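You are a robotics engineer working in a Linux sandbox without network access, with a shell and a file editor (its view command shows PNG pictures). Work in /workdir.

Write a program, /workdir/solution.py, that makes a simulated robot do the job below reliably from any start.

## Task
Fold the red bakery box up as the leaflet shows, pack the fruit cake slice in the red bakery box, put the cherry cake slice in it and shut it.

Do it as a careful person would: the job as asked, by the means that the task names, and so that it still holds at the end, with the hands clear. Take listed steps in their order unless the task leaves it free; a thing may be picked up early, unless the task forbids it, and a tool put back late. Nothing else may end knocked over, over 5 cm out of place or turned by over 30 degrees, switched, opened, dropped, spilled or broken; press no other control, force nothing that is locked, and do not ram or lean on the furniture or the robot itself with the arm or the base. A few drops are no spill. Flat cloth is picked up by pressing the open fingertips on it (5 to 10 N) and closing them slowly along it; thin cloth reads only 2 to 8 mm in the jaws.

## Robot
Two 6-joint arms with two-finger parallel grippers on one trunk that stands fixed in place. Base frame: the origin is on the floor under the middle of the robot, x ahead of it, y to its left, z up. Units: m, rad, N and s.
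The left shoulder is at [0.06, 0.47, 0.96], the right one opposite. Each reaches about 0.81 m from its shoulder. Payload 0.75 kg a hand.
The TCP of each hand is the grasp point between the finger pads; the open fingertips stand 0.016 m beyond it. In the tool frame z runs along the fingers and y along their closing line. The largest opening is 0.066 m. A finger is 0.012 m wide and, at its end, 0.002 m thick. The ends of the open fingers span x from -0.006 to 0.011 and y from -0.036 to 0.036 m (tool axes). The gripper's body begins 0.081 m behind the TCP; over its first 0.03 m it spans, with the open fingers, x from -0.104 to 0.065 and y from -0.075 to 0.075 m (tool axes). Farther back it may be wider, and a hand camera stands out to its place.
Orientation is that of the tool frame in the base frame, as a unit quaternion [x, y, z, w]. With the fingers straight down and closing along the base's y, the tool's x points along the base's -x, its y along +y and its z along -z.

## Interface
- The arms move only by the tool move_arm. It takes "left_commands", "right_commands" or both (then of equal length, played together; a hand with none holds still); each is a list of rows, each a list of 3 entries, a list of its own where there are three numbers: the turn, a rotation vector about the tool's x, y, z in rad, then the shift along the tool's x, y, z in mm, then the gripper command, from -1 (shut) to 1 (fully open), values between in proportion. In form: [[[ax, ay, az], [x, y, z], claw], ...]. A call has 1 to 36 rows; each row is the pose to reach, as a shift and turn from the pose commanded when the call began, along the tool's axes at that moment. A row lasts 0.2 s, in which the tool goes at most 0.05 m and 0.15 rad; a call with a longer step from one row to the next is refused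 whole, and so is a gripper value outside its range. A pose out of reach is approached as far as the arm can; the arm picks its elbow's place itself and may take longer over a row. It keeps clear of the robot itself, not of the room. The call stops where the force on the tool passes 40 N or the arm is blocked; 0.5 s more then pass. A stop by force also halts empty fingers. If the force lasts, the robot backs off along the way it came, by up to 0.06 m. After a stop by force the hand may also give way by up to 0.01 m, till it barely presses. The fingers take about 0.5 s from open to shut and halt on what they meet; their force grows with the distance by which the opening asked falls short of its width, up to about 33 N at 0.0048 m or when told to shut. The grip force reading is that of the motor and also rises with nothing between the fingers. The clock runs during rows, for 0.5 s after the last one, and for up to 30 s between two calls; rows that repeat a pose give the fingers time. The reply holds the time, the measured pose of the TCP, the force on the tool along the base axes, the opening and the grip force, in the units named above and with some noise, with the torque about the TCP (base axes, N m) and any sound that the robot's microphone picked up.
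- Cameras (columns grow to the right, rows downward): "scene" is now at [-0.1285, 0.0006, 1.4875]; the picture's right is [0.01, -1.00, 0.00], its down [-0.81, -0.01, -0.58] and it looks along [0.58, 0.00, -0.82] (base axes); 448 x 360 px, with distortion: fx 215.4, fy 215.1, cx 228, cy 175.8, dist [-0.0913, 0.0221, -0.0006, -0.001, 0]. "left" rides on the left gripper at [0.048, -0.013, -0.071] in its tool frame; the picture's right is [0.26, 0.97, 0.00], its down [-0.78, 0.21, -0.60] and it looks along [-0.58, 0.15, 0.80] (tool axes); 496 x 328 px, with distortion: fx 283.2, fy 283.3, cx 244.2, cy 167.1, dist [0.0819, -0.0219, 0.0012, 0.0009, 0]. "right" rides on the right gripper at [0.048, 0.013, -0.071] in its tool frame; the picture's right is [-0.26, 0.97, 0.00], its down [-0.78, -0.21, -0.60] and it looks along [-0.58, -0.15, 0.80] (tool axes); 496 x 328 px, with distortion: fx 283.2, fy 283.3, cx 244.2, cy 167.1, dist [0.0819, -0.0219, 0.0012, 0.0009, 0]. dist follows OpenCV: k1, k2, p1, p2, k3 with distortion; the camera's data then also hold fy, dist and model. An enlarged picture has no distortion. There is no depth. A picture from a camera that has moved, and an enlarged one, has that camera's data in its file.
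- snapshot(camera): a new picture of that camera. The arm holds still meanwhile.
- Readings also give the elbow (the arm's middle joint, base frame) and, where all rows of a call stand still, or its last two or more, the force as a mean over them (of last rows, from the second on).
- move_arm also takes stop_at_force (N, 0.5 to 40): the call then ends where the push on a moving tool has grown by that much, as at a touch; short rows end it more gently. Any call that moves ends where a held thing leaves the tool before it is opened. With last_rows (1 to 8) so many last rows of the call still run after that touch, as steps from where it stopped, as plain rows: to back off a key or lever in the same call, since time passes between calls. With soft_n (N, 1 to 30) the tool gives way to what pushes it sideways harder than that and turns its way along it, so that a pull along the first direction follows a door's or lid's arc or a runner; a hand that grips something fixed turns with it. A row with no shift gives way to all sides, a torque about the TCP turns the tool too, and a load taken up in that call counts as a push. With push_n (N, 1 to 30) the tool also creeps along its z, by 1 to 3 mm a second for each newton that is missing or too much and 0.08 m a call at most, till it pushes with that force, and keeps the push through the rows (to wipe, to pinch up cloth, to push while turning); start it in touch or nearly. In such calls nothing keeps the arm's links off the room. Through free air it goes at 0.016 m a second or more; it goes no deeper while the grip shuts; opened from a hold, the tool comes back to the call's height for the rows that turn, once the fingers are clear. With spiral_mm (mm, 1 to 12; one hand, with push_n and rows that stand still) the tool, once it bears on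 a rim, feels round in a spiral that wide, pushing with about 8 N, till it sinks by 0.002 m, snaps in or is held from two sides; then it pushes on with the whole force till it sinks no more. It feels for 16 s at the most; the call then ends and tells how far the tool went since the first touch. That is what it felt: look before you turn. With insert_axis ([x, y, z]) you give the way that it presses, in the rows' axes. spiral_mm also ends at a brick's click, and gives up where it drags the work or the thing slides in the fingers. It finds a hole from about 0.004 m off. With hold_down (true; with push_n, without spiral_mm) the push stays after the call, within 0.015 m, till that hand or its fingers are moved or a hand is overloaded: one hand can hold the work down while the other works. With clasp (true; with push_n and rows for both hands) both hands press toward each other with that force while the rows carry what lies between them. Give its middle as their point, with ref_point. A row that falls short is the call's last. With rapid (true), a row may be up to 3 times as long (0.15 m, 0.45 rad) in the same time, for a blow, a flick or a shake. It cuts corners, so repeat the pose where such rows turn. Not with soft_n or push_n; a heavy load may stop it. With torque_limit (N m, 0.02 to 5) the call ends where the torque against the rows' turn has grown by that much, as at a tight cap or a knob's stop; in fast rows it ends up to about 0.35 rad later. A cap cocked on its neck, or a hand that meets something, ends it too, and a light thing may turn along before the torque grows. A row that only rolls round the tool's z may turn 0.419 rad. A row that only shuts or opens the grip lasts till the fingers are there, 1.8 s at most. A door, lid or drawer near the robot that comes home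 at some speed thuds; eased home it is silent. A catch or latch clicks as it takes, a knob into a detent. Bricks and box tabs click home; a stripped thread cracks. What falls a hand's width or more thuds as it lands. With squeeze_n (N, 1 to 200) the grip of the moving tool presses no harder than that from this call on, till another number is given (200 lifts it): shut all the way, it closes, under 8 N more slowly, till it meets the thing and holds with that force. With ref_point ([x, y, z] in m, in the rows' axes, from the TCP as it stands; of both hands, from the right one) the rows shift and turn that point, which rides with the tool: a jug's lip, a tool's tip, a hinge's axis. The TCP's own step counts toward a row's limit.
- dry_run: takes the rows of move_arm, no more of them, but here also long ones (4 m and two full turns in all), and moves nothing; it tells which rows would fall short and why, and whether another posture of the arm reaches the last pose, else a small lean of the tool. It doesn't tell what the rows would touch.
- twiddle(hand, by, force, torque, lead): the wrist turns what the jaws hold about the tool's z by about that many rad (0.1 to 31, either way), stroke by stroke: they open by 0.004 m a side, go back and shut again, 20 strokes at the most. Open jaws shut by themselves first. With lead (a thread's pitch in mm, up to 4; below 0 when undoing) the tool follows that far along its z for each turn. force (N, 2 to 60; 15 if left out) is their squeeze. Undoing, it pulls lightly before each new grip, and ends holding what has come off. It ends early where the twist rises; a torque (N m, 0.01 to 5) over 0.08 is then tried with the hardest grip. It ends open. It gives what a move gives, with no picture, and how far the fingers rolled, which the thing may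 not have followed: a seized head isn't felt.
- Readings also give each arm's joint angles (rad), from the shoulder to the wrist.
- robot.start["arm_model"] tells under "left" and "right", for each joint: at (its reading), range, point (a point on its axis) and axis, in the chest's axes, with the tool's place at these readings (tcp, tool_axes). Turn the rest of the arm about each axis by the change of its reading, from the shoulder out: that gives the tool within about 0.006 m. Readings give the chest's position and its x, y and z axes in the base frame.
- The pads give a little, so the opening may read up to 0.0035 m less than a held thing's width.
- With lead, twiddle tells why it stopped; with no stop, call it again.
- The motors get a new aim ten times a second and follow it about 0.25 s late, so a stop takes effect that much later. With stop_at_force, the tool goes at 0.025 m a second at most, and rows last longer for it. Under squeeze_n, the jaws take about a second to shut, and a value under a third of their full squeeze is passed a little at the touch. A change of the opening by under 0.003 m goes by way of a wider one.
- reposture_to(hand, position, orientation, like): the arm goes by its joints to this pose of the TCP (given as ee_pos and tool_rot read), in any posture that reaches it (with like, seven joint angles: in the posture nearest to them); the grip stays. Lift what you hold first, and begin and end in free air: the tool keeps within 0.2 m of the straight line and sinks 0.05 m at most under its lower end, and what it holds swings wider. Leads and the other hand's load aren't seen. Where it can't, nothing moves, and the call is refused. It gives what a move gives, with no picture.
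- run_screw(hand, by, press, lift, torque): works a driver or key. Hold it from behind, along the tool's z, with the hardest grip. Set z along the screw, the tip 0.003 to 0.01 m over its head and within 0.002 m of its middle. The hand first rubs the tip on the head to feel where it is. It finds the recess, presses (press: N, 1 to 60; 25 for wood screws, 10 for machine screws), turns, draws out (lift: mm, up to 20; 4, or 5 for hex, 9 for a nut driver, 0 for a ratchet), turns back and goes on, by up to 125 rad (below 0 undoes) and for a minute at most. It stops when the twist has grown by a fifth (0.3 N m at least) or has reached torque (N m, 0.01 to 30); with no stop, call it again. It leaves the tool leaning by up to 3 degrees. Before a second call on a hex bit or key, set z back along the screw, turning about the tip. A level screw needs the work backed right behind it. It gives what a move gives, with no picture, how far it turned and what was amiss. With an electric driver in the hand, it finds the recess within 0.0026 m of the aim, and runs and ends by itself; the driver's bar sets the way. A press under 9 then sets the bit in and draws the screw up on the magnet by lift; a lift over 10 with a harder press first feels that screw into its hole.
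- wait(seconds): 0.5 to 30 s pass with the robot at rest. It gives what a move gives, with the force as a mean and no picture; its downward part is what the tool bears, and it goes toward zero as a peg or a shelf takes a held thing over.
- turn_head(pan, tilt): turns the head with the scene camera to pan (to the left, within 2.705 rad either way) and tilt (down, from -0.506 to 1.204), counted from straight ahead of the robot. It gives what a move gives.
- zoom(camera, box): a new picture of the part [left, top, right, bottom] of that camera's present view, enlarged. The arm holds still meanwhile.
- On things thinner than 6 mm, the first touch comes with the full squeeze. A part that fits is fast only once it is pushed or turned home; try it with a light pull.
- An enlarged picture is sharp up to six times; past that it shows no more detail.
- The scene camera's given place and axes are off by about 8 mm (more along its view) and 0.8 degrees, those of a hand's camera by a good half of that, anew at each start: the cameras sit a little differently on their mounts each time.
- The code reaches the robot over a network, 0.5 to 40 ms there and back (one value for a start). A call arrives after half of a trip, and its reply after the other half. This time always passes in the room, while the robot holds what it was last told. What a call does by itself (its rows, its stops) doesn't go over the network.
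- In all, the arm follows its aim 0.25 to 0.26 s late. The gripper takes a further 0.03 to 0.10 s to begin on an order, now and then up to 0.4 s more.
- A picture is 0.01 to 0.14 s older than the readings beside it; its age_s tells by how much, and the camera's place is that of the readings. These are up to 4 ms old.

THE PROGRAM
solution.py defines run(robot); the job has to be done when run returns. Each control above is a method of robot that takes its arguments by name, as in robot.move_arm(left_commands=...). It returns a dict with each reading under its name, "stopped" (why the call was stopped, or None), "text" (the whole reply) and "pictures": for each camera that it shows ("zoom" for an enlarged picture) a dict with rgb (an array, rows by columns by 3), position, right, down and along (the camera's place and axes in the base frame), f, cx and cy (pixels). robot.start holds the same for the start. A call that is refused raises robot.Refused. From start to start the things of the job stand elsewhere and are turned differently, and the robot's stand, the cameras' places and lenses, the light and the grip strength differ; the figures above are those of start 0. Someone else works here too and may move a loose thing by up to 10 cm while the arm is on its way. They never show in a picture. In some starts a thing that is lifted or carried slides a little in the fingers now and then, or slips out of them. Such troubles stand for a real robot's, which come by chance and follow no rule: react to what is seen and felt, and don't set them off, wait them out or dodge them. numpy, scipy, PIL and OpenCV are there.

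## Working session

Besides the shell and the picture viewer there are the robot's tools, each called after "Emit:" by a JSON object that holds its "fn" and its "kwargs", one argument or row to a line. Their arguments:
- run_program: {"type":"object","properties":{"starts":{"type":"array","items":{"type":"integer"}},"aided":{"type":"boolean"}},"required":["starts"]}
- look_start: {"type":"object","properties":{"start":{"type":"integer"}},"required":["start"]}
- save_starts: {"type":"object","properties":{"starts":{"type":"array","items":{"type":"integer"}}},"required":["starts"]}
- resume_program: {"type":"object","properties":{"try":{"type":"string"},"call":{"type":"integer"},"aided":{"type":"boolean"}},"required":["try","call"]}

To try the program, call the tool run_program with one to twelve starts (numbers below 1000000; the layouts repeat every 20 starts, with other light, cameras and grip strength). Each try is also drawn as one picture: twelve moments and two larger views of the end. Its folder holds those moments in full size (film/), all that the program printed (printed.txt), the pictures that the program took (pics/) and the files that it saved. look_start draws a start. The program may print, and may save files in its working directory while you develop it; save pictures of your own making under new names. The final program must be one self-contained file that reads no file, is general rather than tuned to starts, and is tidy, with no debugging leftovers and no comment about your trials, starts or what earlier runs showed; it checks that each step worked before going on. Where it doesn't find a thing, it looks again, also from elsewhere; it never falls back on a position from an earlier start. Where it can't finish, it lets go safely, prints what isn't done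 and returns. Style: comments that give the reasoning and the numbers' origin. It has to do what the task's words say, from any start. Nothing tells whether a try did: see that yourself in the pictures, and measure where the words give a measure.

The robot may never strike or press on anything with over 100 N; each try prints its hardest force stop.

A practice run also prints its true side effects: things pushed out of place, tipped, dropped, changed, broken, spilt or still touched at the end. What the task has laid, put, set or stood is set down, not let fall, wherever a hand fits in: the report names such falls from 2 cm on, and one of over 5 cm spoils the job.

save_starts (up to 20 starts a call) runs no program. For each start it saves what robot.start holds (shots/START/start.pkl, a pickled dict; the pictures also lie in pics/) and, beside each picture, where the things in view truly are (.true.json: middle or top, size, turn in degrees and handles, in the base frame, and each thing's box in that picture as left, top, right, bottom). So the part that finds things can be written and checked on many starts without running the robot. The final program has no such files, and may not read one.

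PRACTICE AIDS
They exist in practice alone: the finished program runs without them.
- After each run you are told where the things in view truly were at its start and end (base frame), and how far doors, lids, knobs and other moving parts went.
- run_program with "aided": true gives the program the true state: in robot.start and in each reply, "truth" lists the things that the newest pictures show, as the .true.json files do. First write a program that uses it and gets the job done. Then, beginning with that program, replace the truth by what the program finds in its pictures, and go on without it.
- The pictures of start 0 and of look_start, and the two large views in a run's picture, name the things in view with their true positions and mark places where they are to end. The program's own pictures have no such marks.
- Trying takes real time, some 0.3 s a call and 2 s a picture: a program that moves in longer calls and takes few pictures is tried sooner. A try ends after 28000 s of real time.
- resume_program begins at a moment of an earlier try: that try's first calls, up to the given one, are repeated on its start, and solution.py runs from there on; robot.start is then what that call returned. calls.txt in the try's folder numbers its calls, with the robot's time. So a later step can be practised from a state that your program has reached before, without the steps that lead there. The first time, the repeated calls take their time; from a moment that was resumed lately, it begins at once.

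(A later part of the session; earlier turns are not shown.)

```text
truly, at the start (base frame, m): red bakery box middle [0.375, 0.222, 0.741], turned 29.0 degrees; fruit cake slice middle [0.521, -0.076, 0.76], turned -72.0 degrees; red bakery box inside top [0.374, 0.224, 0.743], turned 29.0 degrees; cherry cake slice middle [0.608, -0.053, 0.76], turned -79.0 degrees; red bakery box right side middle [0.464, 0.272, 0.741], turned to -0.0 degrees (shut 90.0, open 0.0); red bakery box back wall middle [0.326, 0.309, 0.741], turned to -0.0 degrees (shut 90.0, open 0.0); red bakery box right back ear middle [0.415, 0.359, 0.741], turned to 0.0 degrees (shut 90.0, open 0.0); serving board middle [0.565, -0.065, 0.745], turned -75.0 degrees; red bakery box front wall middle [0.424, 0.135, 0.741], turned to -0.0 degrees (shut 90.0, open 0.0); red bakery box left side middle [0.286, 0.172, 0.741], turned to -0.0 degrees (shut 90.0, open 0.0); red bakery box right front ear middle [0.513, 0.185, 0.741], turned to -0.0 degrees (shut 90.0, open 0.0); red bakery box left back ear middle [0.238, 0.258, 0.741], turned to 0.0 degrees (shut 90.0, open 0.0); red bakery box lid middle [0.28, 0.391, 0.741], turned to 0.0 degrees (shut 90.0, open 0.0); red bakery box right lid wing middle [0.358, 0.439, 0.741], turned to 0.0 degrees (shut 90.0, open 0.0); red bakery box wall top middle [0.439, 0.11, 0.741], turned to -0.0 degrees (shut 90.0, open 0.0); red bakery box left front ear middle [0.336, 0.085, 0.741], turned to -0.0 degrees (shut 90.0, open 0.0)
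truly, at the end (base frame, m): red bakery box leaflet middle [0.673, 0.347, 0.873], turned -39.0 degrees; red bakery box back wall middle [0.36, 0.106, 0.767], turned to 88.2 degrees (shut 90.0, open 0.0)
truly, parts that move: red bakery box right side turns from 90 (shut) to 0 (open) degrees: -0 at the start, -0 to 135.4 on the way, 90.5 at the end; red bakery box back wall turns from 90 (shut) to 0 (open) degrees: -0 at the start, -0.9 to 91.1 on the way, 88.2 at the end; red bakery box right back ear turns from 90 (shut) to 0 (open) degrees: 0 at the start, -2 to 160.6 on the way, 89.5 at the end; red bakery box front wall turns from 90 (shut) to 0 (open) degrees: -0 at the start, -0.1 to 90.5 on the way, 89.5 at the end; red bakery box left side turns from 90 (shut) to 0 (open) degrees: -0 at the start, -0 to 137.8 on the way, 89.4 at the end; red bakery box right front ear turns from 90 (shut) to 0 (open) degrees: -0 at the start, -2 to 136.9 on the way, 89.6 at the end; red bakery box left back ear turns from 90 (shut) to 0 (open) degrees: 0 at the start, -6.5 to 145.3 on the way, 89.5 at the end; red bakery box lid turns from 90 (shut) to 0 (open) degrees: 0 at the start, -0.8 to 92.9 on the way, 92.9 at the end
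Done: finding the box
Done: raising sideR
Done: raising sideL
Done: folding front earR
Done: folding front earL
Done: raising the front wall
Done: locking the front wall
Done: folding back earR
Done: folding back earL
Done: raising the back wall
Done: creasing the lid
Done: folding wingR
Done: folding wingL
Done: folding the flap
Done: packing the fruit cake slice
Done: packing the cherry cake slice
Done: leaving room for the wings
Done: shutting the box

start 4008: the program ran to its end; ended at 733 s after 543 calls; force stops 0; side effects: none; picture: runs/131_start4008/film.png
truly, at the start (base frame, m): red bakery box middle [0.335, 0.139, 0.741], turned 45.0 degrees; fruit cake slice middle [0.535, -0.081, 0.76], turned -59.0 degrees; red bakery box inside top [0.333, 0.14, 0.743], turned 45.0 degrees; cherry cake slice middle [0.615, -0.039, 0.76], turned -66.0 degrees; red bakery box right side middle [0.407, 0.21, 0.741], turned to -0.0 degrees (shut 90.0, open 0.0); red bakery box right back ear middle [0.337, 0.281, 0.741], turned to 0.0 degrees (shut 90.0, open 0.0); red bakery box back wall middle [0.264, 0.21, 0.741], turned to -0.0 degrees (shut 90.0, open 0.0); red bakery box right front ear middle [0.477, 0.139, 0.741], turned to -0.0 degrees (shut 90.0, open 0.0); red bakery box front wall middle [0.405, 0.068, 0.741], turned to -0.0 degrees (shut 90.0, open 0.0); red bakery box right lid wing middle [0.261, 0.343, 0.741], turned to 0.0 degrees (shut 90.0, open 0.0); red bakery box wall top middle [0.425, 0.047, 0.741], turned to -0.0 degrees (shut 90.0, open 0.0); red bakery box left side middle [0.262, 0.067, 0.741], turned to -0.0 degrees (shut 90.0, open 0.0); red bakery box lid middle [0.198, 0.277, 0.741], turned to 0.0 degrees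 (shut 90.0, open 0.0); red bakery box inner wall middle [0.445, 0.027, 0.741], turned to 0.0 degrees (shut 90.0, open 0.0); red bakery box left front ear middle [0.332, -0.004, 0.741], turned to -0.0 degrees (shut 90.0, open 0.0); red bakery box leaflet middle [0.61, 0.443, 0.873], turned -35.0 degrees
truly, at the end (base frame, m): red bakery box leaflet middle [0.61, 0.443, 0.873], turned -35.0 degrees; red bakery box back wall middle [0.358, 0.107, 0.767], turned to 89.9 degrees (shut 90.0, open 0.0)
truly, parts that move: red bakery box right side turns from 90 (shut) to 0 (open) degrees: -0 at the start, -0 to 139.5 on the way, 90.7 at the end; red bakery box right back ear turns from 90 (shut) to 0 (open) degrees: 0 at the start, -10 to 159.7 on the way, 90 at the end; red bakery box back wall turns from 90 (shut) to 0 (open) degrees: -0 at the start, -0.9 to 91.5 on the way, 89.9 at the end; red bakery box right front ear turns from 90 (shut) to 0 (open) degrees: -0 at the start, -10 to 137.2 on the way, 89.6 at the end; red bakery box front wall turns from 90 (shut) to 0 (open) degrees: -0 at the start, -0.1 to 90.5 on the way, 89.5 at the end; red bakery box right lid wing turns from 90 (shut) to 0 (open) degrees: 0 at the start, 0 to 172 on the way, 100.5 at the end; red bakery box wall top turns from 90 (shut) to 0 (open) degrees: -0 at the start, -0 to 97.8 on the way, 83.3 at the end; red bakery box left side turns from 90 (shut) to 0 (open) degrees: -0 at the start, -0 to 137.5 on the way, 89.3 at the end
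Done: finding the box
Done: raising sideR
Done: raising sideL
Done: folding front earR
Done: folding front earL
Done: raising the front wall
Done: locking the front wall
Done: folding back earR
Done: folding back earL
Done: raising the back wall
Done: creasing the lid
Done: folding wingR
Done: folding wingL
Done: folding the flap
Done: packing the fruit cake slice
Done: packing the cherry cake slice
Done: leaving room for the wings
Done: shutting the box

start 4010: the program ran to its end; ended at 739 s after 550 calls; force stops 0; side effects: none; picture: runs/131_start4010/film.png
truly, at the start (base frame, m): red bakery box middle [0.508, -0.03, 0.741], turned 3.0 degrees; fruit cake slice middle [0.354, -0.32, 0.76], turned -90.0 degrees; red bakery box inside top [0.508, -0.028, 0.743], turned 3.0 degrees; cherry cake slice middle [0.444, -0.325, 0.76], turned -97.0 degrees; serving board middle [0.399, -0.323, 0.745], turned -93.0 degrees; red bakery box left back ear middle [0.401, 0.065, 0.741], turned to 0.0 degrees (shut 90.0, open 0.0); red bakery box left side middle [0.406, -0.034, 0.741], turned to -0.0 degrees (shut 90.0, open 0.0); red bakery box left front ear middle [0.41, -0.134, 0.741], turned to -0.0 degrees (shut 90.0, open 0.0); red bakery box left lid wing middle [0.408, 0.164, 0.741], turned to 0.0 degrees (shut 90.0, open 0.0); red bakery box inner wall middle [0.515, -0.187, 0.741], turned to 0.0 degrees (shut 90.0, open 0.0); red bakery box back wall middle [0.503, 0.07, 0.741], turned to -0.0 degrees (shut 90.0, open 0.0); red bakery box wall top middle [0.513, -0.158, 0.741], turned to -0.0 degrees (shut 90.0, open 0.0); red bakery box lid middle [0.499, 0.165, 0.741], turned to 0.0 degrees (shut 90.0, open 0.0); red bakery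 box front wall middle [0.512, -0.129, 0.741], turned to -0.0 degrees (shut 90.0, open 0.0); red bakery box lid flap middle [0.495, 0.254, 0.741], turned to 0.0 degrees (shut 90.0, open 0.0); red bakery box right back ear middle [0.605, 0.074, 0.741], turned to 0.0 degrees (shut 90.0, open 0.0)
truly, at the end (base frame, m): red bakery box middle [0.367, 0.024, 0.741], turned -2.0 degrees; serving board middle [0.399, -0.323, 0.745], turned -93.0 degrees; red bakery box back wall middle [0.37, 0.099, 0.767], turned to 87.7 degrees (shut 90.0, open 0.0)
truly, parts that move: red bakery box left back ear turns from 90 (shut) to 0 (open) degrees: 0 at the start, -7.4 to 155.4 on the way, 89.7 at the end; red bakery box left side turns from 90 (shut) to 0 (open) degrees: -0 at the start, -0 to 138.2 on the way, 89.6 at the end; red bakery box left front ear turns from 90 (shut) to 0 (open) degrees: -0 at the start, -7.4 to 135.8 on the way, 89.6 at the end; red bakery box left lid wing turns from 90 (shut) to 0 (open) degrees: 0 at the start, 0 to 172 on the way, 99.5 at the end; red bakery box inner wall turns from 90 (shut) to 0 (open) degrees: 0 at the start, 0 to 109.6 on the way, 94 at the end; red bakery box back wall turns from 90 (shut) to 0 (open) degrees: -0 at the start, -0.3 to 90.5 on the way, 87.7 at the end; red bakery box wall top turns from 90 (shut) to 0 (open) degrees: -0 at the start, -0.1 to 98.4 on the way, 85.2 at the end; red bakery box lid turns from 90 (shut) to 0 (open) degrees: 0 at the start, -0.8 to 93.8 on the way, 93.8 at the end
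Done: finding the box
Done: raising sideL
Done: raising sideR
Done: folding front earR
Done: folding front earL
Done: raising the front wall
Done: locking the front wall
Done: folding back earR
Done: folding back earL
Done: raising the back wall
Done: creasing the lid
Done: folding wingR
Done: folding wingL
Done: folding the flap
Done: packing the fruit cake slice
Done: packing the cherry cake slice
Done: leaving room for the wings
Done: shutting the box

start 4012: the program ran to its end; ended at 705 s after 536 calls; force stops 0; side effects: none; picture: runs/131_start4012/film.png
truly, at the start (base frame, m): red bakery box middle [0.441, 0.203, 0.741], turned 39.0 degrees; fruit cake slice middle [0.522, -0.102, 0.76], turned -60.0 degrees; red bakery box inside top [0.44, 0.204, 0.743], turned 39.0 degrees; cherry cake slice middle [0.602, -0.061, 0.76], turned -67.0 degrees; red bakery box back wall middle [0.378, 0.28, 0.741], turned to -0.0 degrees (shut 90.0, open 0.0); red bakery box right back ear middle [0.457, 0.344, 0.741], turned to 0.0 degrees (shut 90.0, open 0.0); red bakery box leaflet middle [0.629, 0.394, 0.873], turned -58.0 degrees; red bakery box right side middle [0.52, 0.268, 0.741], turned to -0.0 degrees (shut 90.0, open 0.0); red bakery box lid middle [0.318, 0.354, 0.741], turned to 0.0 degrees (shut 90.0, open 0.0); red bakery box right lid wing middle [0.387, 0.414, 0.741], turned to 0.0 degrees (shut 90.0, open 0.0); red bakery box left back ear middle [0.299, 0.216, 0.741], turned to 0.0 degrees (shut 90.0, open 0.0); red bakery box left side middle [0.361, 0.138, 0.741], turned to -0.0 degrees (shut 90.0, open 0.0); red bakery box left lid wing middle [0.245, 0.298, 0.741], turned to 0.0 degrees (shut 90.0, open 0.0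); red bakery box front wall middle [0.504, 0.126, 0.741], turned to -0.0 degrees (shut 90.0, open 0.0); red bakery box right front ear middle [0.583, 0.19, 0.741], turned to -0.0 degrees (shut 90.0, open 0.0); red bakery box lid flap middle [0.261, 0.423, 0.741], turned to 0.0 degrees (shut 90.0, open 0.0)
truly, at the end (base frame, m): red bakery box middle [0.353, 0.036, 0.741], turned -2.0 degrees; red bakery box leaflet middle [0.629, 0.394, 0.873], turned -58.0 degrees; red bakery box back wall middle [0.356, 0.111, 0.767], turned to 87.7 degrees (shut 90.0, open 0.0)
truly, parts that move: red bakery box back wall turns from 90 (shut) to 0 (open) degrees: -0 at the start, -0.6 to 91.3 on the way, 87.7 at the end; red bakery box right back ear turns from 90 (shut) to 0 (open) degrees: 0 at the start, -10.2 to 162 on the way, 89.5 at the end; red bakery box right side turns from 90 (shut) to 0 (open) degrees: -0 at the start, -0 to 139.6 on the way, 90.5 at the end; red bakery box lid turns from 90 (shut) to 0 (open) degrees: 0 at the start, -0.6 to 94.6 on the way, 94.6 at the end; red bakery box right lid wing turns from 90 (shut) to 0 (open) degrees: 0 at the start, 0 to 172 on the way, 100.6 at the end; red bakery box left back ear turns from 90 (shut) to 0 (open) degrees: 0 at the start, -9 to 156.1 on the way, 89.5 at the end; red bakery box left side turns from 90 (shut) to 0 (open) degrees: -0 at the start, -0 to 139 on the way, 89.6 at the end; red bakery box left lid wing turns from 90 (shut) to 0 (open) degrees: 0 at the start, 0 to 172 on the way, 100.2 at the end
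Done: finding the box
Done: raising sideR
Done: raising sideL
Done: folding front earR
Done: folding front earL
Done: raising the front wall
Done: locking the front wall
Done: folding back earR
Done: folding back earL
Done: raising the back wall
Done: creasing the lid
Done: folding wingR
Done: folding wingL
Done: folding the flap
Done: packing the fruit cake slice
Done: packing the cherry cake slice
Done: leaving room for the wings
Done: shutting the box

start 4013: the program ran to its end; ended at 686 s after 515 calls; force stops 0; side effects: none; picture: runs/131_start4013/film.png
truly, at the start (base frame, m): red bakery box middle [0.422, 0.218, 0.741], turned 63.0 degrees; fruit cake slice middle [0.517, -0.119, 0.76], turned -27.0 degrees; red bakery box inside top [0.421, 0.219, 0.743], turned 63.0 degrees; cherry cake slice middle [0.562, -0.042, 0.76], turned -34.0 degrees; red bakery box back wall middle [0.334, 0.264, 0.741], turned to -0.0 degrees (shut 90.0, open 0.0); red bakery box left back ear middle [0.287, 0.173, 0.741], turned to 0.0 degrees (shut 90.0, open 0.0); red bakery box left side middle [0.375, 0.128, 0.741], turned to -0.0 degrees (shut 90.0, open 0.0); red bakery box lid middle [0.25, 0.308, 0.741], turned to 0.0 degrees (shut 90.0, open 0.0); red bakery box right back ear middle [0.381, 0.355, 0.741], turned to 0.0 degrees (shut 90.0, open 0.0); red bakery box right side middle [0.469, 0.309, 0.741], turned to -0.0 degrees (shut 90.0, open 0.0); red bakery box left lid wing middle [0.205, 0.228, 0.741], turned to 0.0 degrees (shut 90.0, open 0.0); red bakery box front wall middle [0.511, 0.173, 0.741], turned to -0.0 degrees (shut 90.0, open 0.0); red bakery box right lid wing middle [0.289, 0.39, 0.741], turned to 0.0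 degrees (shut 90.0, open 0.0); red bakery box left front ear middle [0.464, 0.082, 0.741], turned to -0.0 degrees (shut 90.0, open 0.0); red bakery box wall top middle [0.537, 0.159, 0.741], turned to -0.0 degrees (shut 90.0, open 0.0); red bakery box right front ear middle [0.558, 0.263, 0.741], turned to -0.0 degrees (shut 90.0, open 0.0)
truly, at the end (base frame, m): red bakery box middle [0.359, 0.026, 0.741], turned -2.0 degrees; red bakery box leaflet middle [0.669, 0.343, 0.873], turned -46.0 degrees; red bakery box back wall middle [0.361, 0.101, 0.767], turned to 87.6 degrees (shut 90.0, open 0.0)
truly, parts that move: red bakery box back wall turns from 90 (shut) to 0 (open) degrees: -0 at the start, -1.2 to 91.4 on the way, 87.6 at the end; red bakery box left back ear turns from 90 (shut) to 0 (open) degrees: 0 at the start, -6 to 157.5 on the way, 89.7 at the end; red bakery box left side turns from 90 (shut) to 0 (open) degrees: -0 at the start, -0 to 137.6 on the way, 89.4 at the end; red bakery box lid turns from 90 (shut) to 0 (open) degrees: 0 at the start, -0.7 to 92.4 on the way, 92.4 at the end; red bakery box right back ear turns from 90 (shut) to 0 (open) degrees: 0 at the start, -13.4 to 157.3 on the way, 90 at the end; red bakery box right side turns from 90 (shut) to 0 (open) degrees: -0 at the start, -0 to 141.1 on the way, 91.1 at the end; red bakery box left lid wing turns from 90 (shut) to 0 (open) degrees: 0 at the start, 0 to 172 on the way, 100.4 at the end; red bakery box front wall turns from 90 (shut) to 0 (open) degrees: -0 at the start, -0 to 90.5 on the way, 89.5 at the end
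Done: finding the box
Done: raising sideR
Done: raising sideL
Done: folding front earR
Done: folding front earL
Done: raising the front wall
Done: locking the front wall
Done: folding back earR
Done: folding back earL
Done: raising the back wall
Done: creasing the lid
Done: folding wingR
Done: folding wingL
Done: folding the flap
Done: packing the fruit cake slice
Done: packing the cherry cake slice
Done: leaving room for the wings
Done: shutting the box

start 4016: the program ran to its end; ended at 701 s after 534 calls; force stops 0; side effects: none; picture: runs/131_start4016/film.png
truly, at the start (base frame, m): red bakery box middle [0.475, 0.191, 0.741], turned 64.0 degrees; fruit cake slice middle [0.572, -0.128, 0.76], turned -53.0 degrees; red bakery box inside top [0.473, 0.192, 0.743], turned 64.0 degrees; cherry cake slice middle [0.647, -0.078, 0.76], turned -60.0 degrees; red bakery box back wall middle [0.385, 0.235, 0.741], turned to -0.0 degrees (shut 90.0, open 0.0); red bakery box right back ear middle [0.43, 0.326, 0.741], turned to 0.0 degrees (shut 90.0, open 0.0); red bakery box left back ear middle [0.341, 0.143, 0.741], turned to 0.0 degrees (shut 90.0, open 0.0); red bakery box lid middle [0.3, 0.276, 0.741], turned to 0.0 degrees (shut 90.0, open 0.0); red bakery box right side middle [0.52, 0.283, 0.741], turned to -0.0 degrees (shut 90.0, open 0.0); red bakery box left side middle [0.43, 0.099, 0.741], turned to -0.0 degrees (shut 90.0, open 0.0); red bakery box right lid wing middle [0.337, 0.36, 0.741], turned to 0.0 degrees (shut 90.0, open 0.0); red bakery box left lid wing middle [0.257, 0.195, 0.741], turned to 0.0 degrees (shut 90.0, open 0.0); red bakery box front wall middle [0.564, 0.147, 0.741], turned to -0.0 degrees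 (shut 90.0, open 0.0); red bakery box lid flap middle [0.219, 0.315, 0.741], turned to 0.0 degrees (shut 90.0, open 0.0); red bakery box right front ear middle [0.609, 0.239, 0.741], turned to -0.0 degrees (shut 90.0, open 0.0); red bakery box left front ear middle [0.52, 0.055, 0.741], turned to -0.0 degrees (shut 90.0, open 0.0)
truly, at the end (base frame, m): red bakery box leaflet middle [0.711, 0.312, 0.873], turned -40.0 degrees; red bakery box back wall middle [0.362, 0.102, 0.767], turned to 89.8 degrees (shut 90.0, open 0.0)
truly, parts that move: red bakery box back wall turns from 90 (shut) to 0 (open) degrees: -0 at the start, -1.1 to 90.6 on the way, 89.8 at the end; red bakery box right back ear turns from 90 (shut) to 0 (open) degrees: 0 at the start, -12.8 to 159.5 on the way, 90.6 at the end; red bakery box left back ear turns from 90 (shut) to 0 (open) degrees: 0 at the start, -0.4 to 159.3 on the way, 89.6 at the end; red bakery box lid turns from 90 (shut) to 0 (open) degrees: 0 at the start, -0.7 to 90.9 on the way, 90.9 at the end; red bakery box right side turns from 90 (shut) to 0 (open) degrees: -0 at the start, -0 to 140.8 on the way, 90.8 at the end; red bakery box left side turns from 90 (shut) to 0 (open) degrees: -0 at the start, -0 to 133.9 on the way, 89.3 at the end; red bakery box right lid wing turns from 90 (shut) to 0 (open) degrees: 0 at the start, 0 to 172 on the way, 96 at the end; red bakery box left lid wing turns from 90 (shut) to 0 (open) degrees: 0 at the start, 0 to 172 on the way, 100.6 at the end
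Done: finding the box
Done: raising sideR
Done: raising sideL
Done: folding front earR
Done: folding front earL
Done: raising the front wall
Done: locking the front wall
Done: folding back earR
Done: folding back earL
Done: raising the back wall
Done: creasing the lid
Done: folding wingR
Done: folding wingL
Done: folding the flap
packing the fruit cake slice: stopped in row 7 (right hand): the held thing left the tool; the commanded pose is now the measured one
Done: packing the fruit cake slice
Done: packing the cherry cake slice
Done: leaving room for the wings
Done: shutting the box

start 4018: the program ran to its end; ended at 837 s after 666 calls; force stops 1, the hardest at 40 N; side effects: none; picture: runs/131_start4018/film.png
truly, at the start (base frame, m): red bakery box middle [0.366, 0.154, 0.741], turned 19.0 degrees; fruit cake slice middle [0.493, -0.087, 0.76], turned -44.0 degrees; red bakery box inside top [0.365, 0.156, 0.743], turned 19.0 degrees; cherry cake slice middle [0.559, -0.026, 0.76], turned -51.0 degrees; red bakery box back wall middle [0.334, 0.248, 0.741], turned to -0.0 degrees (shut 90.0, open 0.0); red bakery box right back ear middle [0.43, 0.281, 0.741], turned to 0.0 degrees (shut 90.0, open 0.0); red bakery box right side middle [0.463, 0.187, 0.741], turned to -0.0 degrees (shut 90.0, open 0.0); red bakery box right lid wing middle [0.389, 0.37, 0.741], turned to 0.0 degrees (shut 90.0, open 0.0); red bakery box lid middle [0.303, 0.338, 0.741], turned to 0.0 degrees (shut 90.0, open 0.0); red bakery box left back ear middle [0.237, 0.215, 0.741], turned to 0.0 degrees (shut 90.0, open 0.0); red bakery box left side middle [0.269, 0.121, 0.741], turned to -0.0 degrees (shut 90.0, open 0.0); red bakery box front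 wall middle [0.398, 0.06, 0.741], turned to -0.0 degrees (shut 90.0, open 0.0); red bakery box right front ear middle [0.495, 0.092, 0.741], turned to -0.0 degrees (shut 90.0, open 0.0); red bakery box left lid wing middle [0.216, 0.311, 0.741], turned to 0.0 degrees (shut 90.0, open 0.0); red bakery box wall top middle [0.408, 0.032, 0.741], turned to -0.0 degrees (shut 90.0, open 0.0); red bakery box lid flap middle [0.274, 0.423, 0.741], turned to 0.0 degrees (shut 90.0, open 0.0)
truly, at the end (base frame, m): red bakery box leaflet middle [0.662, 0.428, 0.873], turned -36.0 degrees; red bakery box back wall middle [0.362, 0.11, 0.767], turned to 89.2 degrees (shut 90.0, open 0.0)
truly, parts that move: red bakery box back wall turns from 90 (shut) to 0 (open) degrees: -0 at the start, -1 to 91.4 on the way, 89.2 at the end; red bakery box right back ear turns from 90 (shut) to 0 (open) degrees: 0 at the start, -1.5 to 160.4 on the way, 92.2 at the end; red bakery box right side turns from 90 (shut) to 0 (open) degrees: -0 at the start, -0 to 135.1 on the way, 90.4 at the end; red bakery box right lid wing turns from 90 (shut) to 0 (open) degrees: 0 at the start, 0 to 172 on the way, 100.4 at the end; red bakery box lid turns from 90 (shut) to 0 (open) degrees: 0 at the start, -0.6 to 92.2 on the way, 92.2 at the end; red bakery box left back ear turns from 90 (shut) to 0 (open) degrees: 0 at the start, -6.3 to 155.9 on the way, 89.5 at the end; red bakery box left side turns from 90 (shut) to 0 (open) degrees: -0 at the start, -0 to 137.7 on the way, 89.4 at the end; red bakery box front wall turns from 90 (shut) to 0 (open) degrees: -0 at the start, -0.1 to 90.5 on the way, 89.5 at the end
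Done: finding the box
Done: raising sideR
Done: raising sideL
Done: folding front earR
Done: folding front earL
raising the front wall: stopped in row 1 (right hand): the force on the tool passed its limit at 40 N
Done: raising the front wall
Done: locking the front wall
Done: folding back earR
Done: folding back earL
Done: raising the back wall
Done: creasing the lid
Done: folding wingR
Done: folding wingL
Done: folding the flap
Done: packing the fruit cake slice
Done: packing the cherry cake slice
Done: leaving room for the wings
Done: shutting the box

start 4009: the program ran to its end; ended at 710 s after 533 calls; force stops 0; side effects: none; picture: runs/131_start4009/film.png
truly, at the start (base frame, m): red bakery box middle [0.418, 0.147, 0.741], turned 13.0 degrees; fruit cake slice middle [0.531, -0.103, 0.76], turned -60.0 degrees; red bakery box inside top [0.417, 0.149, 0.743], turned 13.0 degrees; cherry cake slice middle [0.611, -0.062, 0.76], turned -67.0 degrees; red bakery box back wall middle [0.395, 0.244, 0.741], turned to -0.0 degrees (shut 90.0, open 0.0); red bakery box left back ear middle [0.296, 0.221, 0.741], turned to 0.0 degrees (shut 90.0, open 0.0); red bakery box left side middle [0.318, 0.124, 0.741], turned to -0.0 degrees (shut 90.0, open 0.0); red bakery box lid middle [0.374, 0.336, 0.741], turned to 0.0 degrees (shut 90.0, open 0.0); red bakery box left lid wing middle [0.285, 0.319, 0.741], turned to 0.0 degrees (shut 90.0, open 0.0); red bakery box right back ear middle [0.495, 0.267, 0.741], turned to 0.0 degrees (shut 90.0, open 0.0); red bakery box right side middle [0.517, 0.17, 0.741], turned to -0.0 degrees (shut 90.0, open 0.0); red bakery box front wall middle [0.44, 0.05, 0.741], turned to -0.0 degrees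 (shut 90.0, open 0.0); red bakery box left front ear middle [0.341, 0.027, 0.741], turned to -0.0 degrees (shut 90.0, open 0.0); red bakery box right lid wing middle [0.463, 0.36, 0.741], turned to 0.0 degrees (shut 90.0, open 0.0); red bakery box wall top middle [0.446, 0.022, 0.741], turned to -0.0 degrees (shut 90.0, open 0.0); red bakery box lid flap middle [0.354, 0.424, 0.741], turned to 0.0 degrees (shut 90.0, open 0.0)
truly, at the end (base frame, m): red bakery box middle [0.362, 0.032, 0.741], turned -3.0 degrees; red bakery box leaflet middle [0.658, 0.389, 0.873], turned -38.0 degrees; red bakery box back wall middle [0.366, 0.107, 0.767], turned to 88.2 degrees (shut 90.0, open 0.0)
truly, parts that move: red bakery box back wall turns from 90 (shut) to 0 (open) degrees: -0 at the start, -1.1 to 91.4 on the way, 88.2 at the end; red bakery box left back ear turns from 90 (shut) to 0 (open) degrees: 0 at the start, -9.2 to 157.8 on the way, 89.5 at the end; red bakery box left side turns from 90 (shut) to 0 (open) degrees: -0 at the start, -0 to 139 on the way, 89.5 at the end; red bakery box lid turns from 90 (shut) to 0 (open) degrees: 0 at the start, -0.7 to 93.3 on the way, 93.3 at the end; red bakery box left lid wing turns from 90 (shut) to 0 (open) degrees: 0 at the start, 0 to 172 on the way, 100.4 at the end; red bakery box right back ear turns from 90 (shut) to 0 (open) degrees: 0 at the start, -2.5 to 154.6 on the way, 89.6 at the end; red bakery box right side turns from 90 (shut) to 0 (open) degrees: -0 at the start, -0 to 135.7 on the way, 90.3 at the end; red bakery box front wall turns from 90 (shut) to 0 (open) degrees: -0 at the start, -0.1 to 90.5 on the way, 89.5 at the end
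Done: finding the box
Done: raising sideL
Done: raising sideR
Done: folding front earR
Done: folding front earL
Done: raising the front wall
Done: locking the front wall
Done: folding back earR
Done: folding back earL
Done: raising the back wall
Done: creasing the lid
Done: folding wingR
Done: folding wingL
Done: folding the flap
Done: packing the fruit cake slice
Done: packing the cherry cake slice
Done: leaving room for the wings
Done: shutting the box

start 4014: the program ran to its end; ended at 720 s after 534 calls; force stops 0; side effects: none; picture: runs/131_start4014/film.png
truly, at the start (base frame, m): red bakery box middle [0.427, 0.15, 0.741], turned 67.0 degrees; fruit cake slice middle [0.538, -0.122, 0.76], turned -38.0 degrees; red bakery box inside top [0.425, 0.15, 0.743], turned 67.0 degrees; cherry cake slice middle [0.597, -0.054, 0.76], turned -45.0 degrees; red bakery box back wall middle [0.335, 0.189, 0.741], turned to -0.0 degrees (shut 90.0, open 0.0); red bakery box right back ear middle [0.376, 0.283, 0.741], turned to 0.0 degrees (shut 90.0, open 0.0); red bakery box right side middle [0.467, 0.244, 0.741], turned to -0.0 degrees (shut 90.0, open 0.0); red bakery box left back ear middle [0.295, 0.095, 0.741], turned to 0.0 degrees (shut 90.0, open 0.0); red bakery box left side middle [0.386, 0.056, 0.741], turned to -0.0 degrees (shut 90.0, open 0.0); red bakery box lid middle [0.248, 0.226, 0.741], turned to 0.0 degrees (shut 90.0, open 0.0); red bakery box front wall middle [0.518, 0.11, 0.741], turned to -0.0 degrees (shut 90.0, open 0.0); red bakery box right lid wing middle [0.281, 0.312, 0.741], turned to 0.0 degrees (shut 90.0, open 0.0); red bakery box right front ear middle [0.559, 0.204, 0.741], turned to -0.0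 degrees (shut 90.0, open 0.0); red bakery box left lid wing middle [0.209, 0.144, 0.741], turned to 0.0 degrees (shut 90.0, open 0.0); red bakery box wall top middle [0.545, 0.099, 0.741], turned to -0.0 degrees (shut 90.0, open 0.0); red bakery box left front ear middle [0.478, 0.017, 0.741], turned to -0.0 degrees (shut 90.0, open 0.0)
truly, at the end (base frame, m): red bakery box middle [0.359, 0.028, 0.741], turned -2.0 degrees; red bakery box leaflet middle [0.687, 0.325, 0.873], turned -42.0 degrees; red bakery box back wall middle [0.362, 0.103, 0.767], turned to 87.9 degrees (shut 90.0, open 0.0)
truly, parts that move: red bakery box back wall turns from 90 (shut) to 0 (open) degrees: -0 at the start, -0.1 to 90.5 on the way, 87.9 at the end; red bakery box right back ear turns from 90 (shut) to 0 (open) degrees: 0 at the start, -13.4 to 160.5 on the way, 89.6 at the end; red bakery box right side turns from 90 (shut) to 0 (open) degrees: -0 at the start, -0 to 141.1 on the way, 90.8 at the end; red bakery box left back ear turns from 90 (shut) to 0 (open) degrees: 0 at the start, -1.3 to 155.2 on the way, 89.5 at the end; red bakery box left side turns from 90 (shut) to 0 (open) degrees: -0 at the start, -0 to 134.8 on the way, 89.3 at the end; red bakery box lid turns from 90 (shut) to 0 (open) degrees: 0 at the start, -0.7 to 92.3 on the way, 92.3 at the end; red bakery box front wall turns from 90 (shut) to 0 (open) degrees: -0 at the start, -0.1 to 90.6 on the way, 89.5 at the end; red bakery box right lid wing turns from 90 (shut) to 0 (open) degrees: 0 at the start, 0 to 172 on the way, 100.6 at the end
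Done: finding the box
Done: raising sideR
Done: raising sideL
Done: folding front earR
Done: folding front earL
Done: raising the front wall
Done: locking the front wall
Done: folding back earR
Done: folding back earL
Done: raising the back wall
Done: creasing the lid
Done: folding wingR
Done: folding wingL
Done: folding the flap
Done: packing the fruit cake slice
Done: packing the cherry cake slice
Done: leaving room for the wings
Done: shutting the box
```

```bash
cd /workdir; cmp solution.py /tmp/solution_131.py && echo same; cmp solution.py runs/131_start4014/solution.py && echo same_as_run; ls runs/131_start4003/film; python - <<'EOF'
import glob,subprocess
S=[4001,4003,4005,4006,4008,4010,4012,4013,4016,4018,4009,4014]
from PIL import Image, ImageDraw
W=Image.new('RGB',(448*4,360*3))
for i,s in enumerate(S):
    f=sorted(glob.glob(f'runs/131_start{s}/pics/*_zoom.png'),key=lambda x:int(x.split('/')[-1].split('_')[0]))[-1]
    im=Image.open(f).convert('RGB').resize((448,360)); ImageDraw.Draw(im).text((3,3),f'{s} '+f.split('/')[-1],fill=(0,255,0)); W.paste(im,((i%4)*448,(i//4)*360))
W.save('pics/ends131.png')
EOF
```

```text
same
same_as_run
00_0s.png
01_34s.png
02_70s.png
03_113s.png
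04_172s.png
05_259s.png
06_321s.png
07_455s.png
08_604s.png
09_654s.png
10_688s.png
11_744s.png
```

View /workdir/pics/ends131.png

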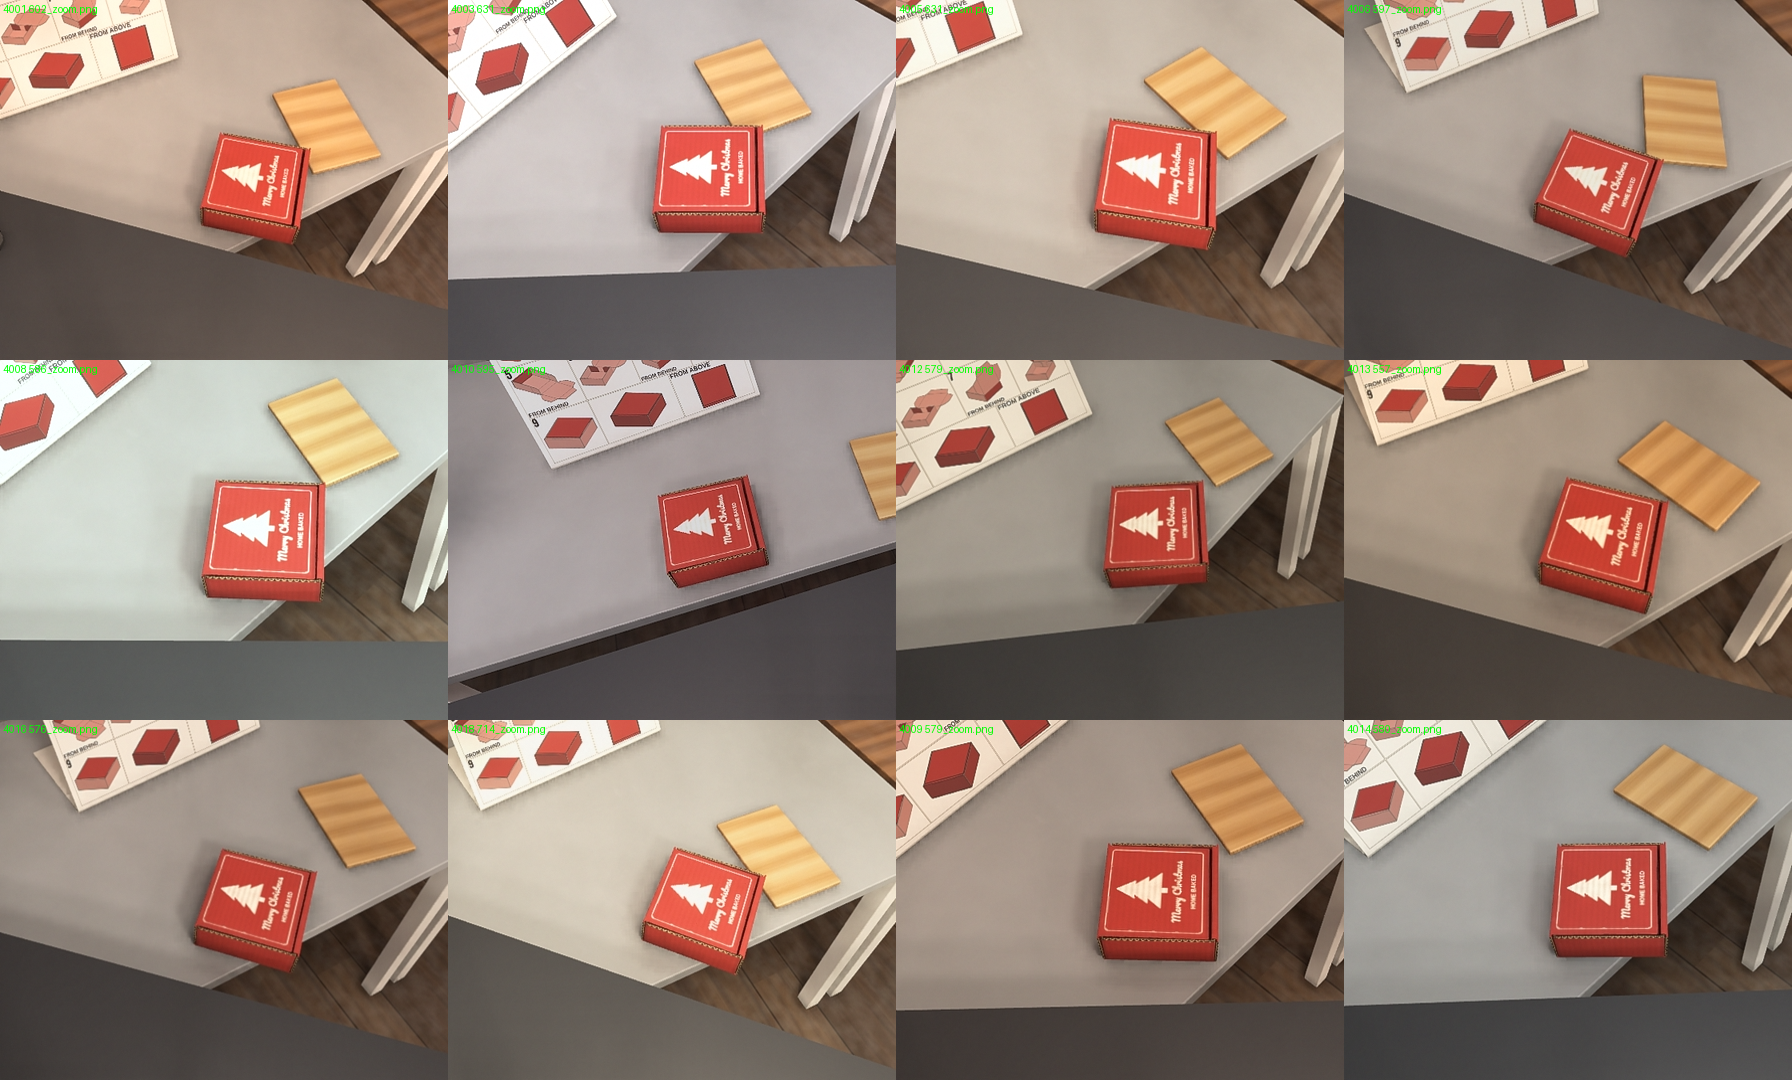

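View /workdir/runs/131_start4005/film.png

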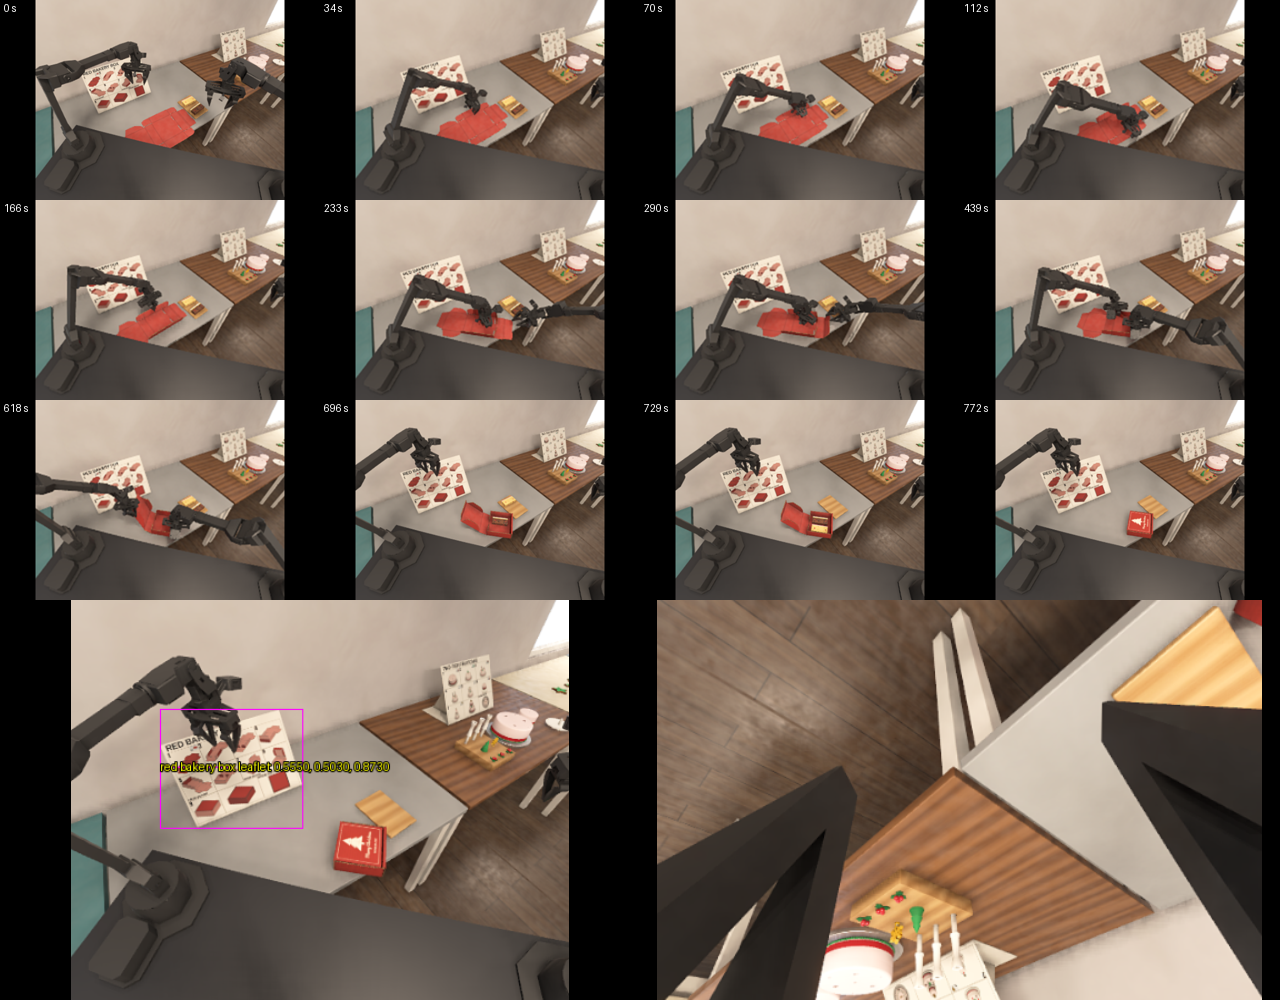

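```bash
cd /workdir; python - <<'EOF'
import glob,numpy as np
S=[4001,4003,4005,4006,4008,4010,4012,4013,4016,4018,4009,4014]
from PIL import Image, ImageDraw
num=lambda x:int(x.split('/')[-1].split('_')[0])
W=Image.new('RGB',(336*6,270*2))
for i,s in enumerate(S):
    fs=sorted(glob.glob(f'runs/131_start{s}/pics/*_zoom.png'),key=num)
    # the last enlarged picture with yellow cake in it
    def cake(f):
        a=np.asarray(Image.open(f).convert('RGB')).astype(int); red=(a[...,0]>1.7*a[...,1])&(a[...,0]>90)
        return red.mean()
    end=num(fs[-1]); f=[f for f in fs if num(f)<end-24][-1]
    im=Image.open(f).convert('RGB').resize((336,270)); ImageDraw.Draw(im).text((3,3),f'{s} '+f.split('/')[-1],fill=(0,255,0)); W.paste(im,((i%6)*336,(i//6)*270))
W.save('pics/packed131.png')
W=Image.new('RGB',(252*8,203*3))
for r,s in enumerate([4003,4005,4016]):
    fs=sorted(glob.glob(f'runs/131_start{s}/pics/*_zoom.png'),key=num); end=num(fs[-1])
    fs=[f for f in fs if end-135<num(f)<end-55]; fs=[fs[int(k)] for k in np.linspace(0,len(fs)-1,8)]
    for c,f in enumerate(fs):
        im=Image.open(f).convert('RGB').resize((252,203)); ImageDraw.Draw(im).text((3,3),f'{s} '+f.split('/')[-1],fill=(0,255,0)); W.paste(im,(c*252,r*203))
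W.save('pics/slips131.png')
EOF
grep -n -i "start [0-9]\|trial\|earlier run\|debug\|open(" solution.py | head; awk 'length>120' solution.py | wc -l; head -30 solution.py
```

```text
0
"""Folds the flat bakery box, packs the two cake slices into it and shuts it.

The box is modelled as a tree of hinged panels. The edges of that model are fitted to the camera pictures, and one
filter keeps the place of the box, the angles of its creases and the errors of arms and cameras. Each step is
written as a family of hand paths relative to the box. The planner picks paths that the arms reach without meeting
anything, and has the box moved first where there are none. After each step the angles are measured again, and a
step that didn't take is repeated.

The robot is spoken to in m and rad. Everything else is in mm, with the angles of creases and leans in degrees.
The box frame has its origin on the table under the middle of the box's floor, y towards the lid and z up.
"""
import re
from collections import namedtuple
from contextlib import suppress
from functools import lru_cache, partial
from itertools import islice, product, repeat

import cv2
import numpy as np
from scipy.spatial.distance import cdist
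from scipy.spatial.transform import Rotation


class Stuck(Exception):
    """A step can't go on from here."""


class Slipped(Stuck):
    """A call has ended early because the card or a slice left the jaws."""
```

View /workdir/pics/packed131.png

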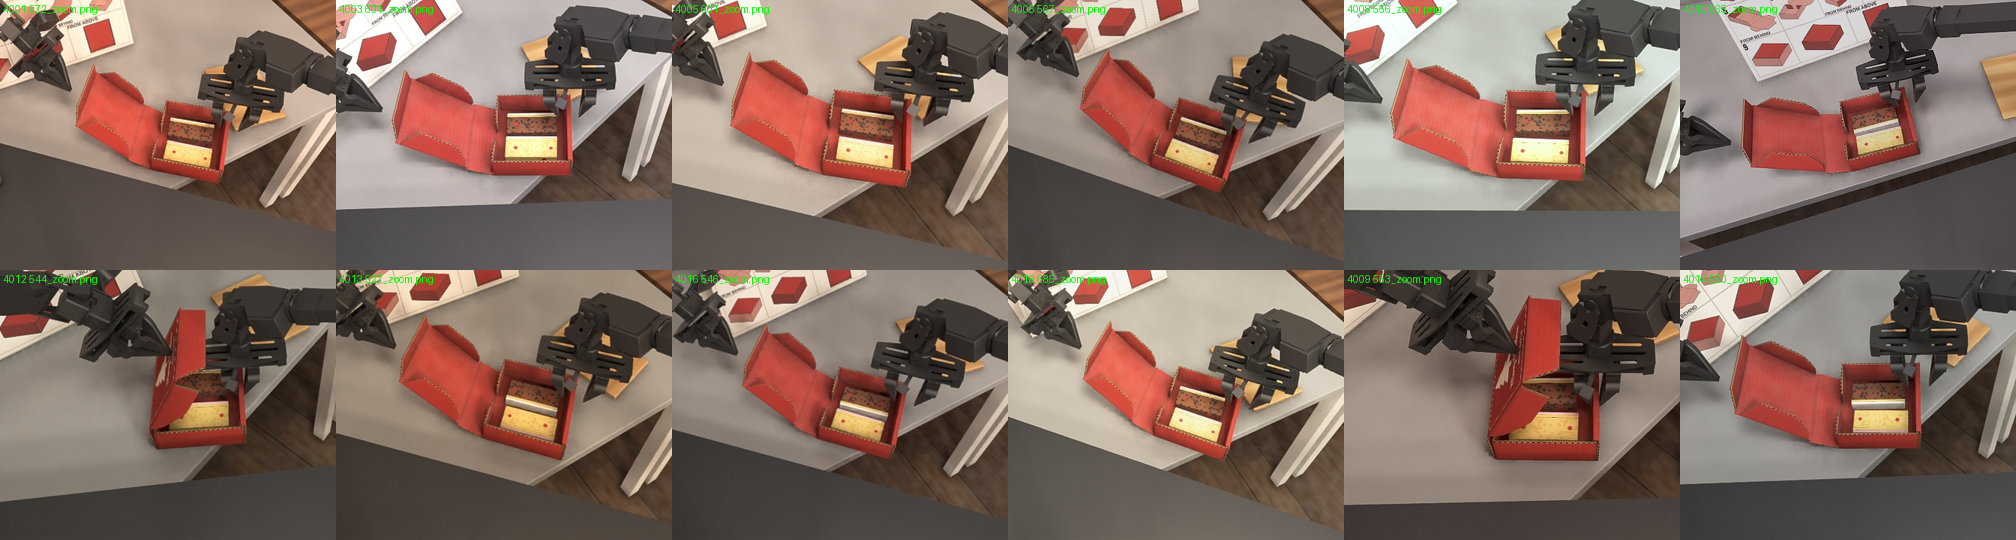

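View /workdir/pics/slips131.png

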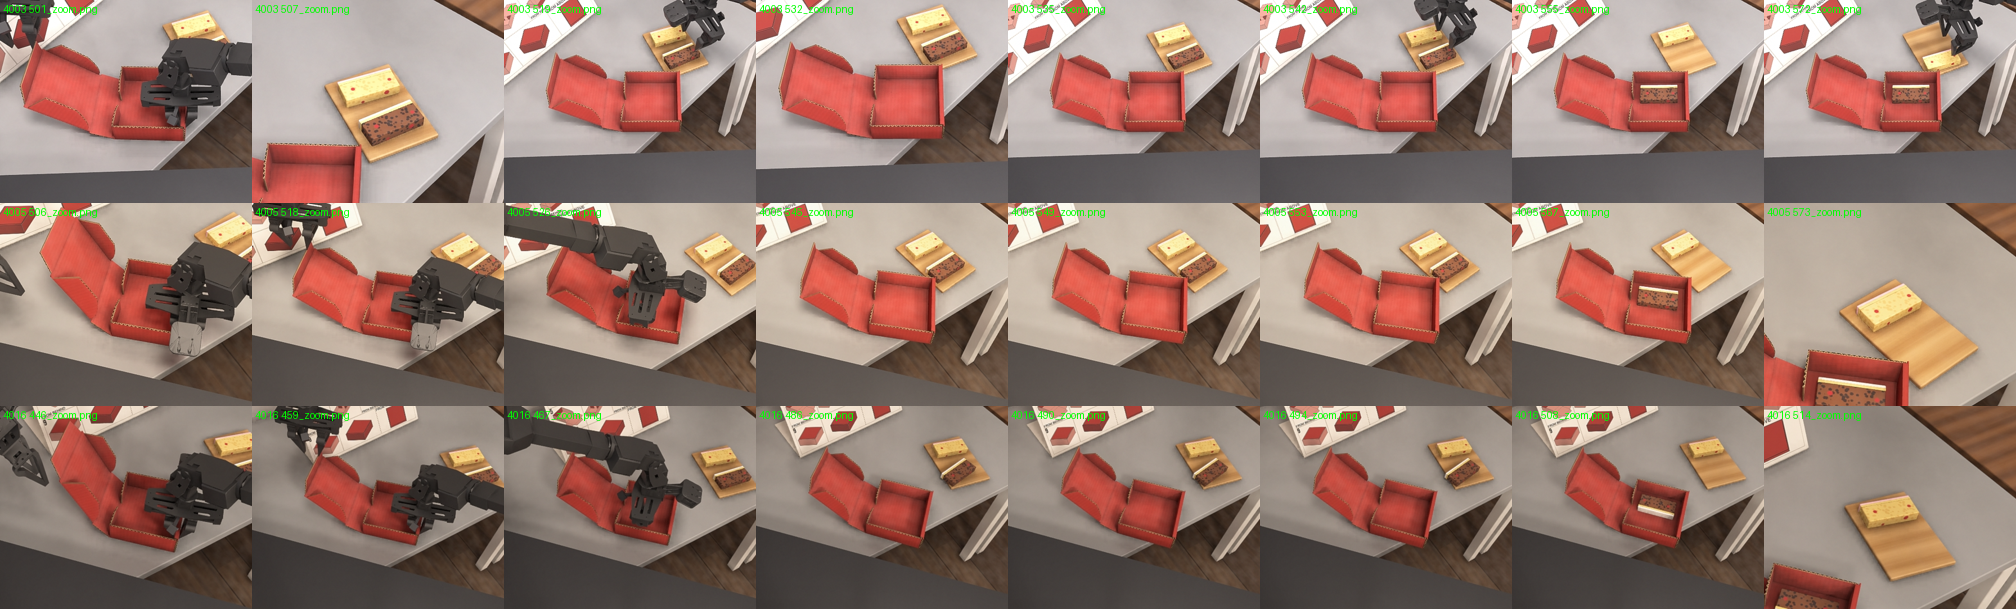

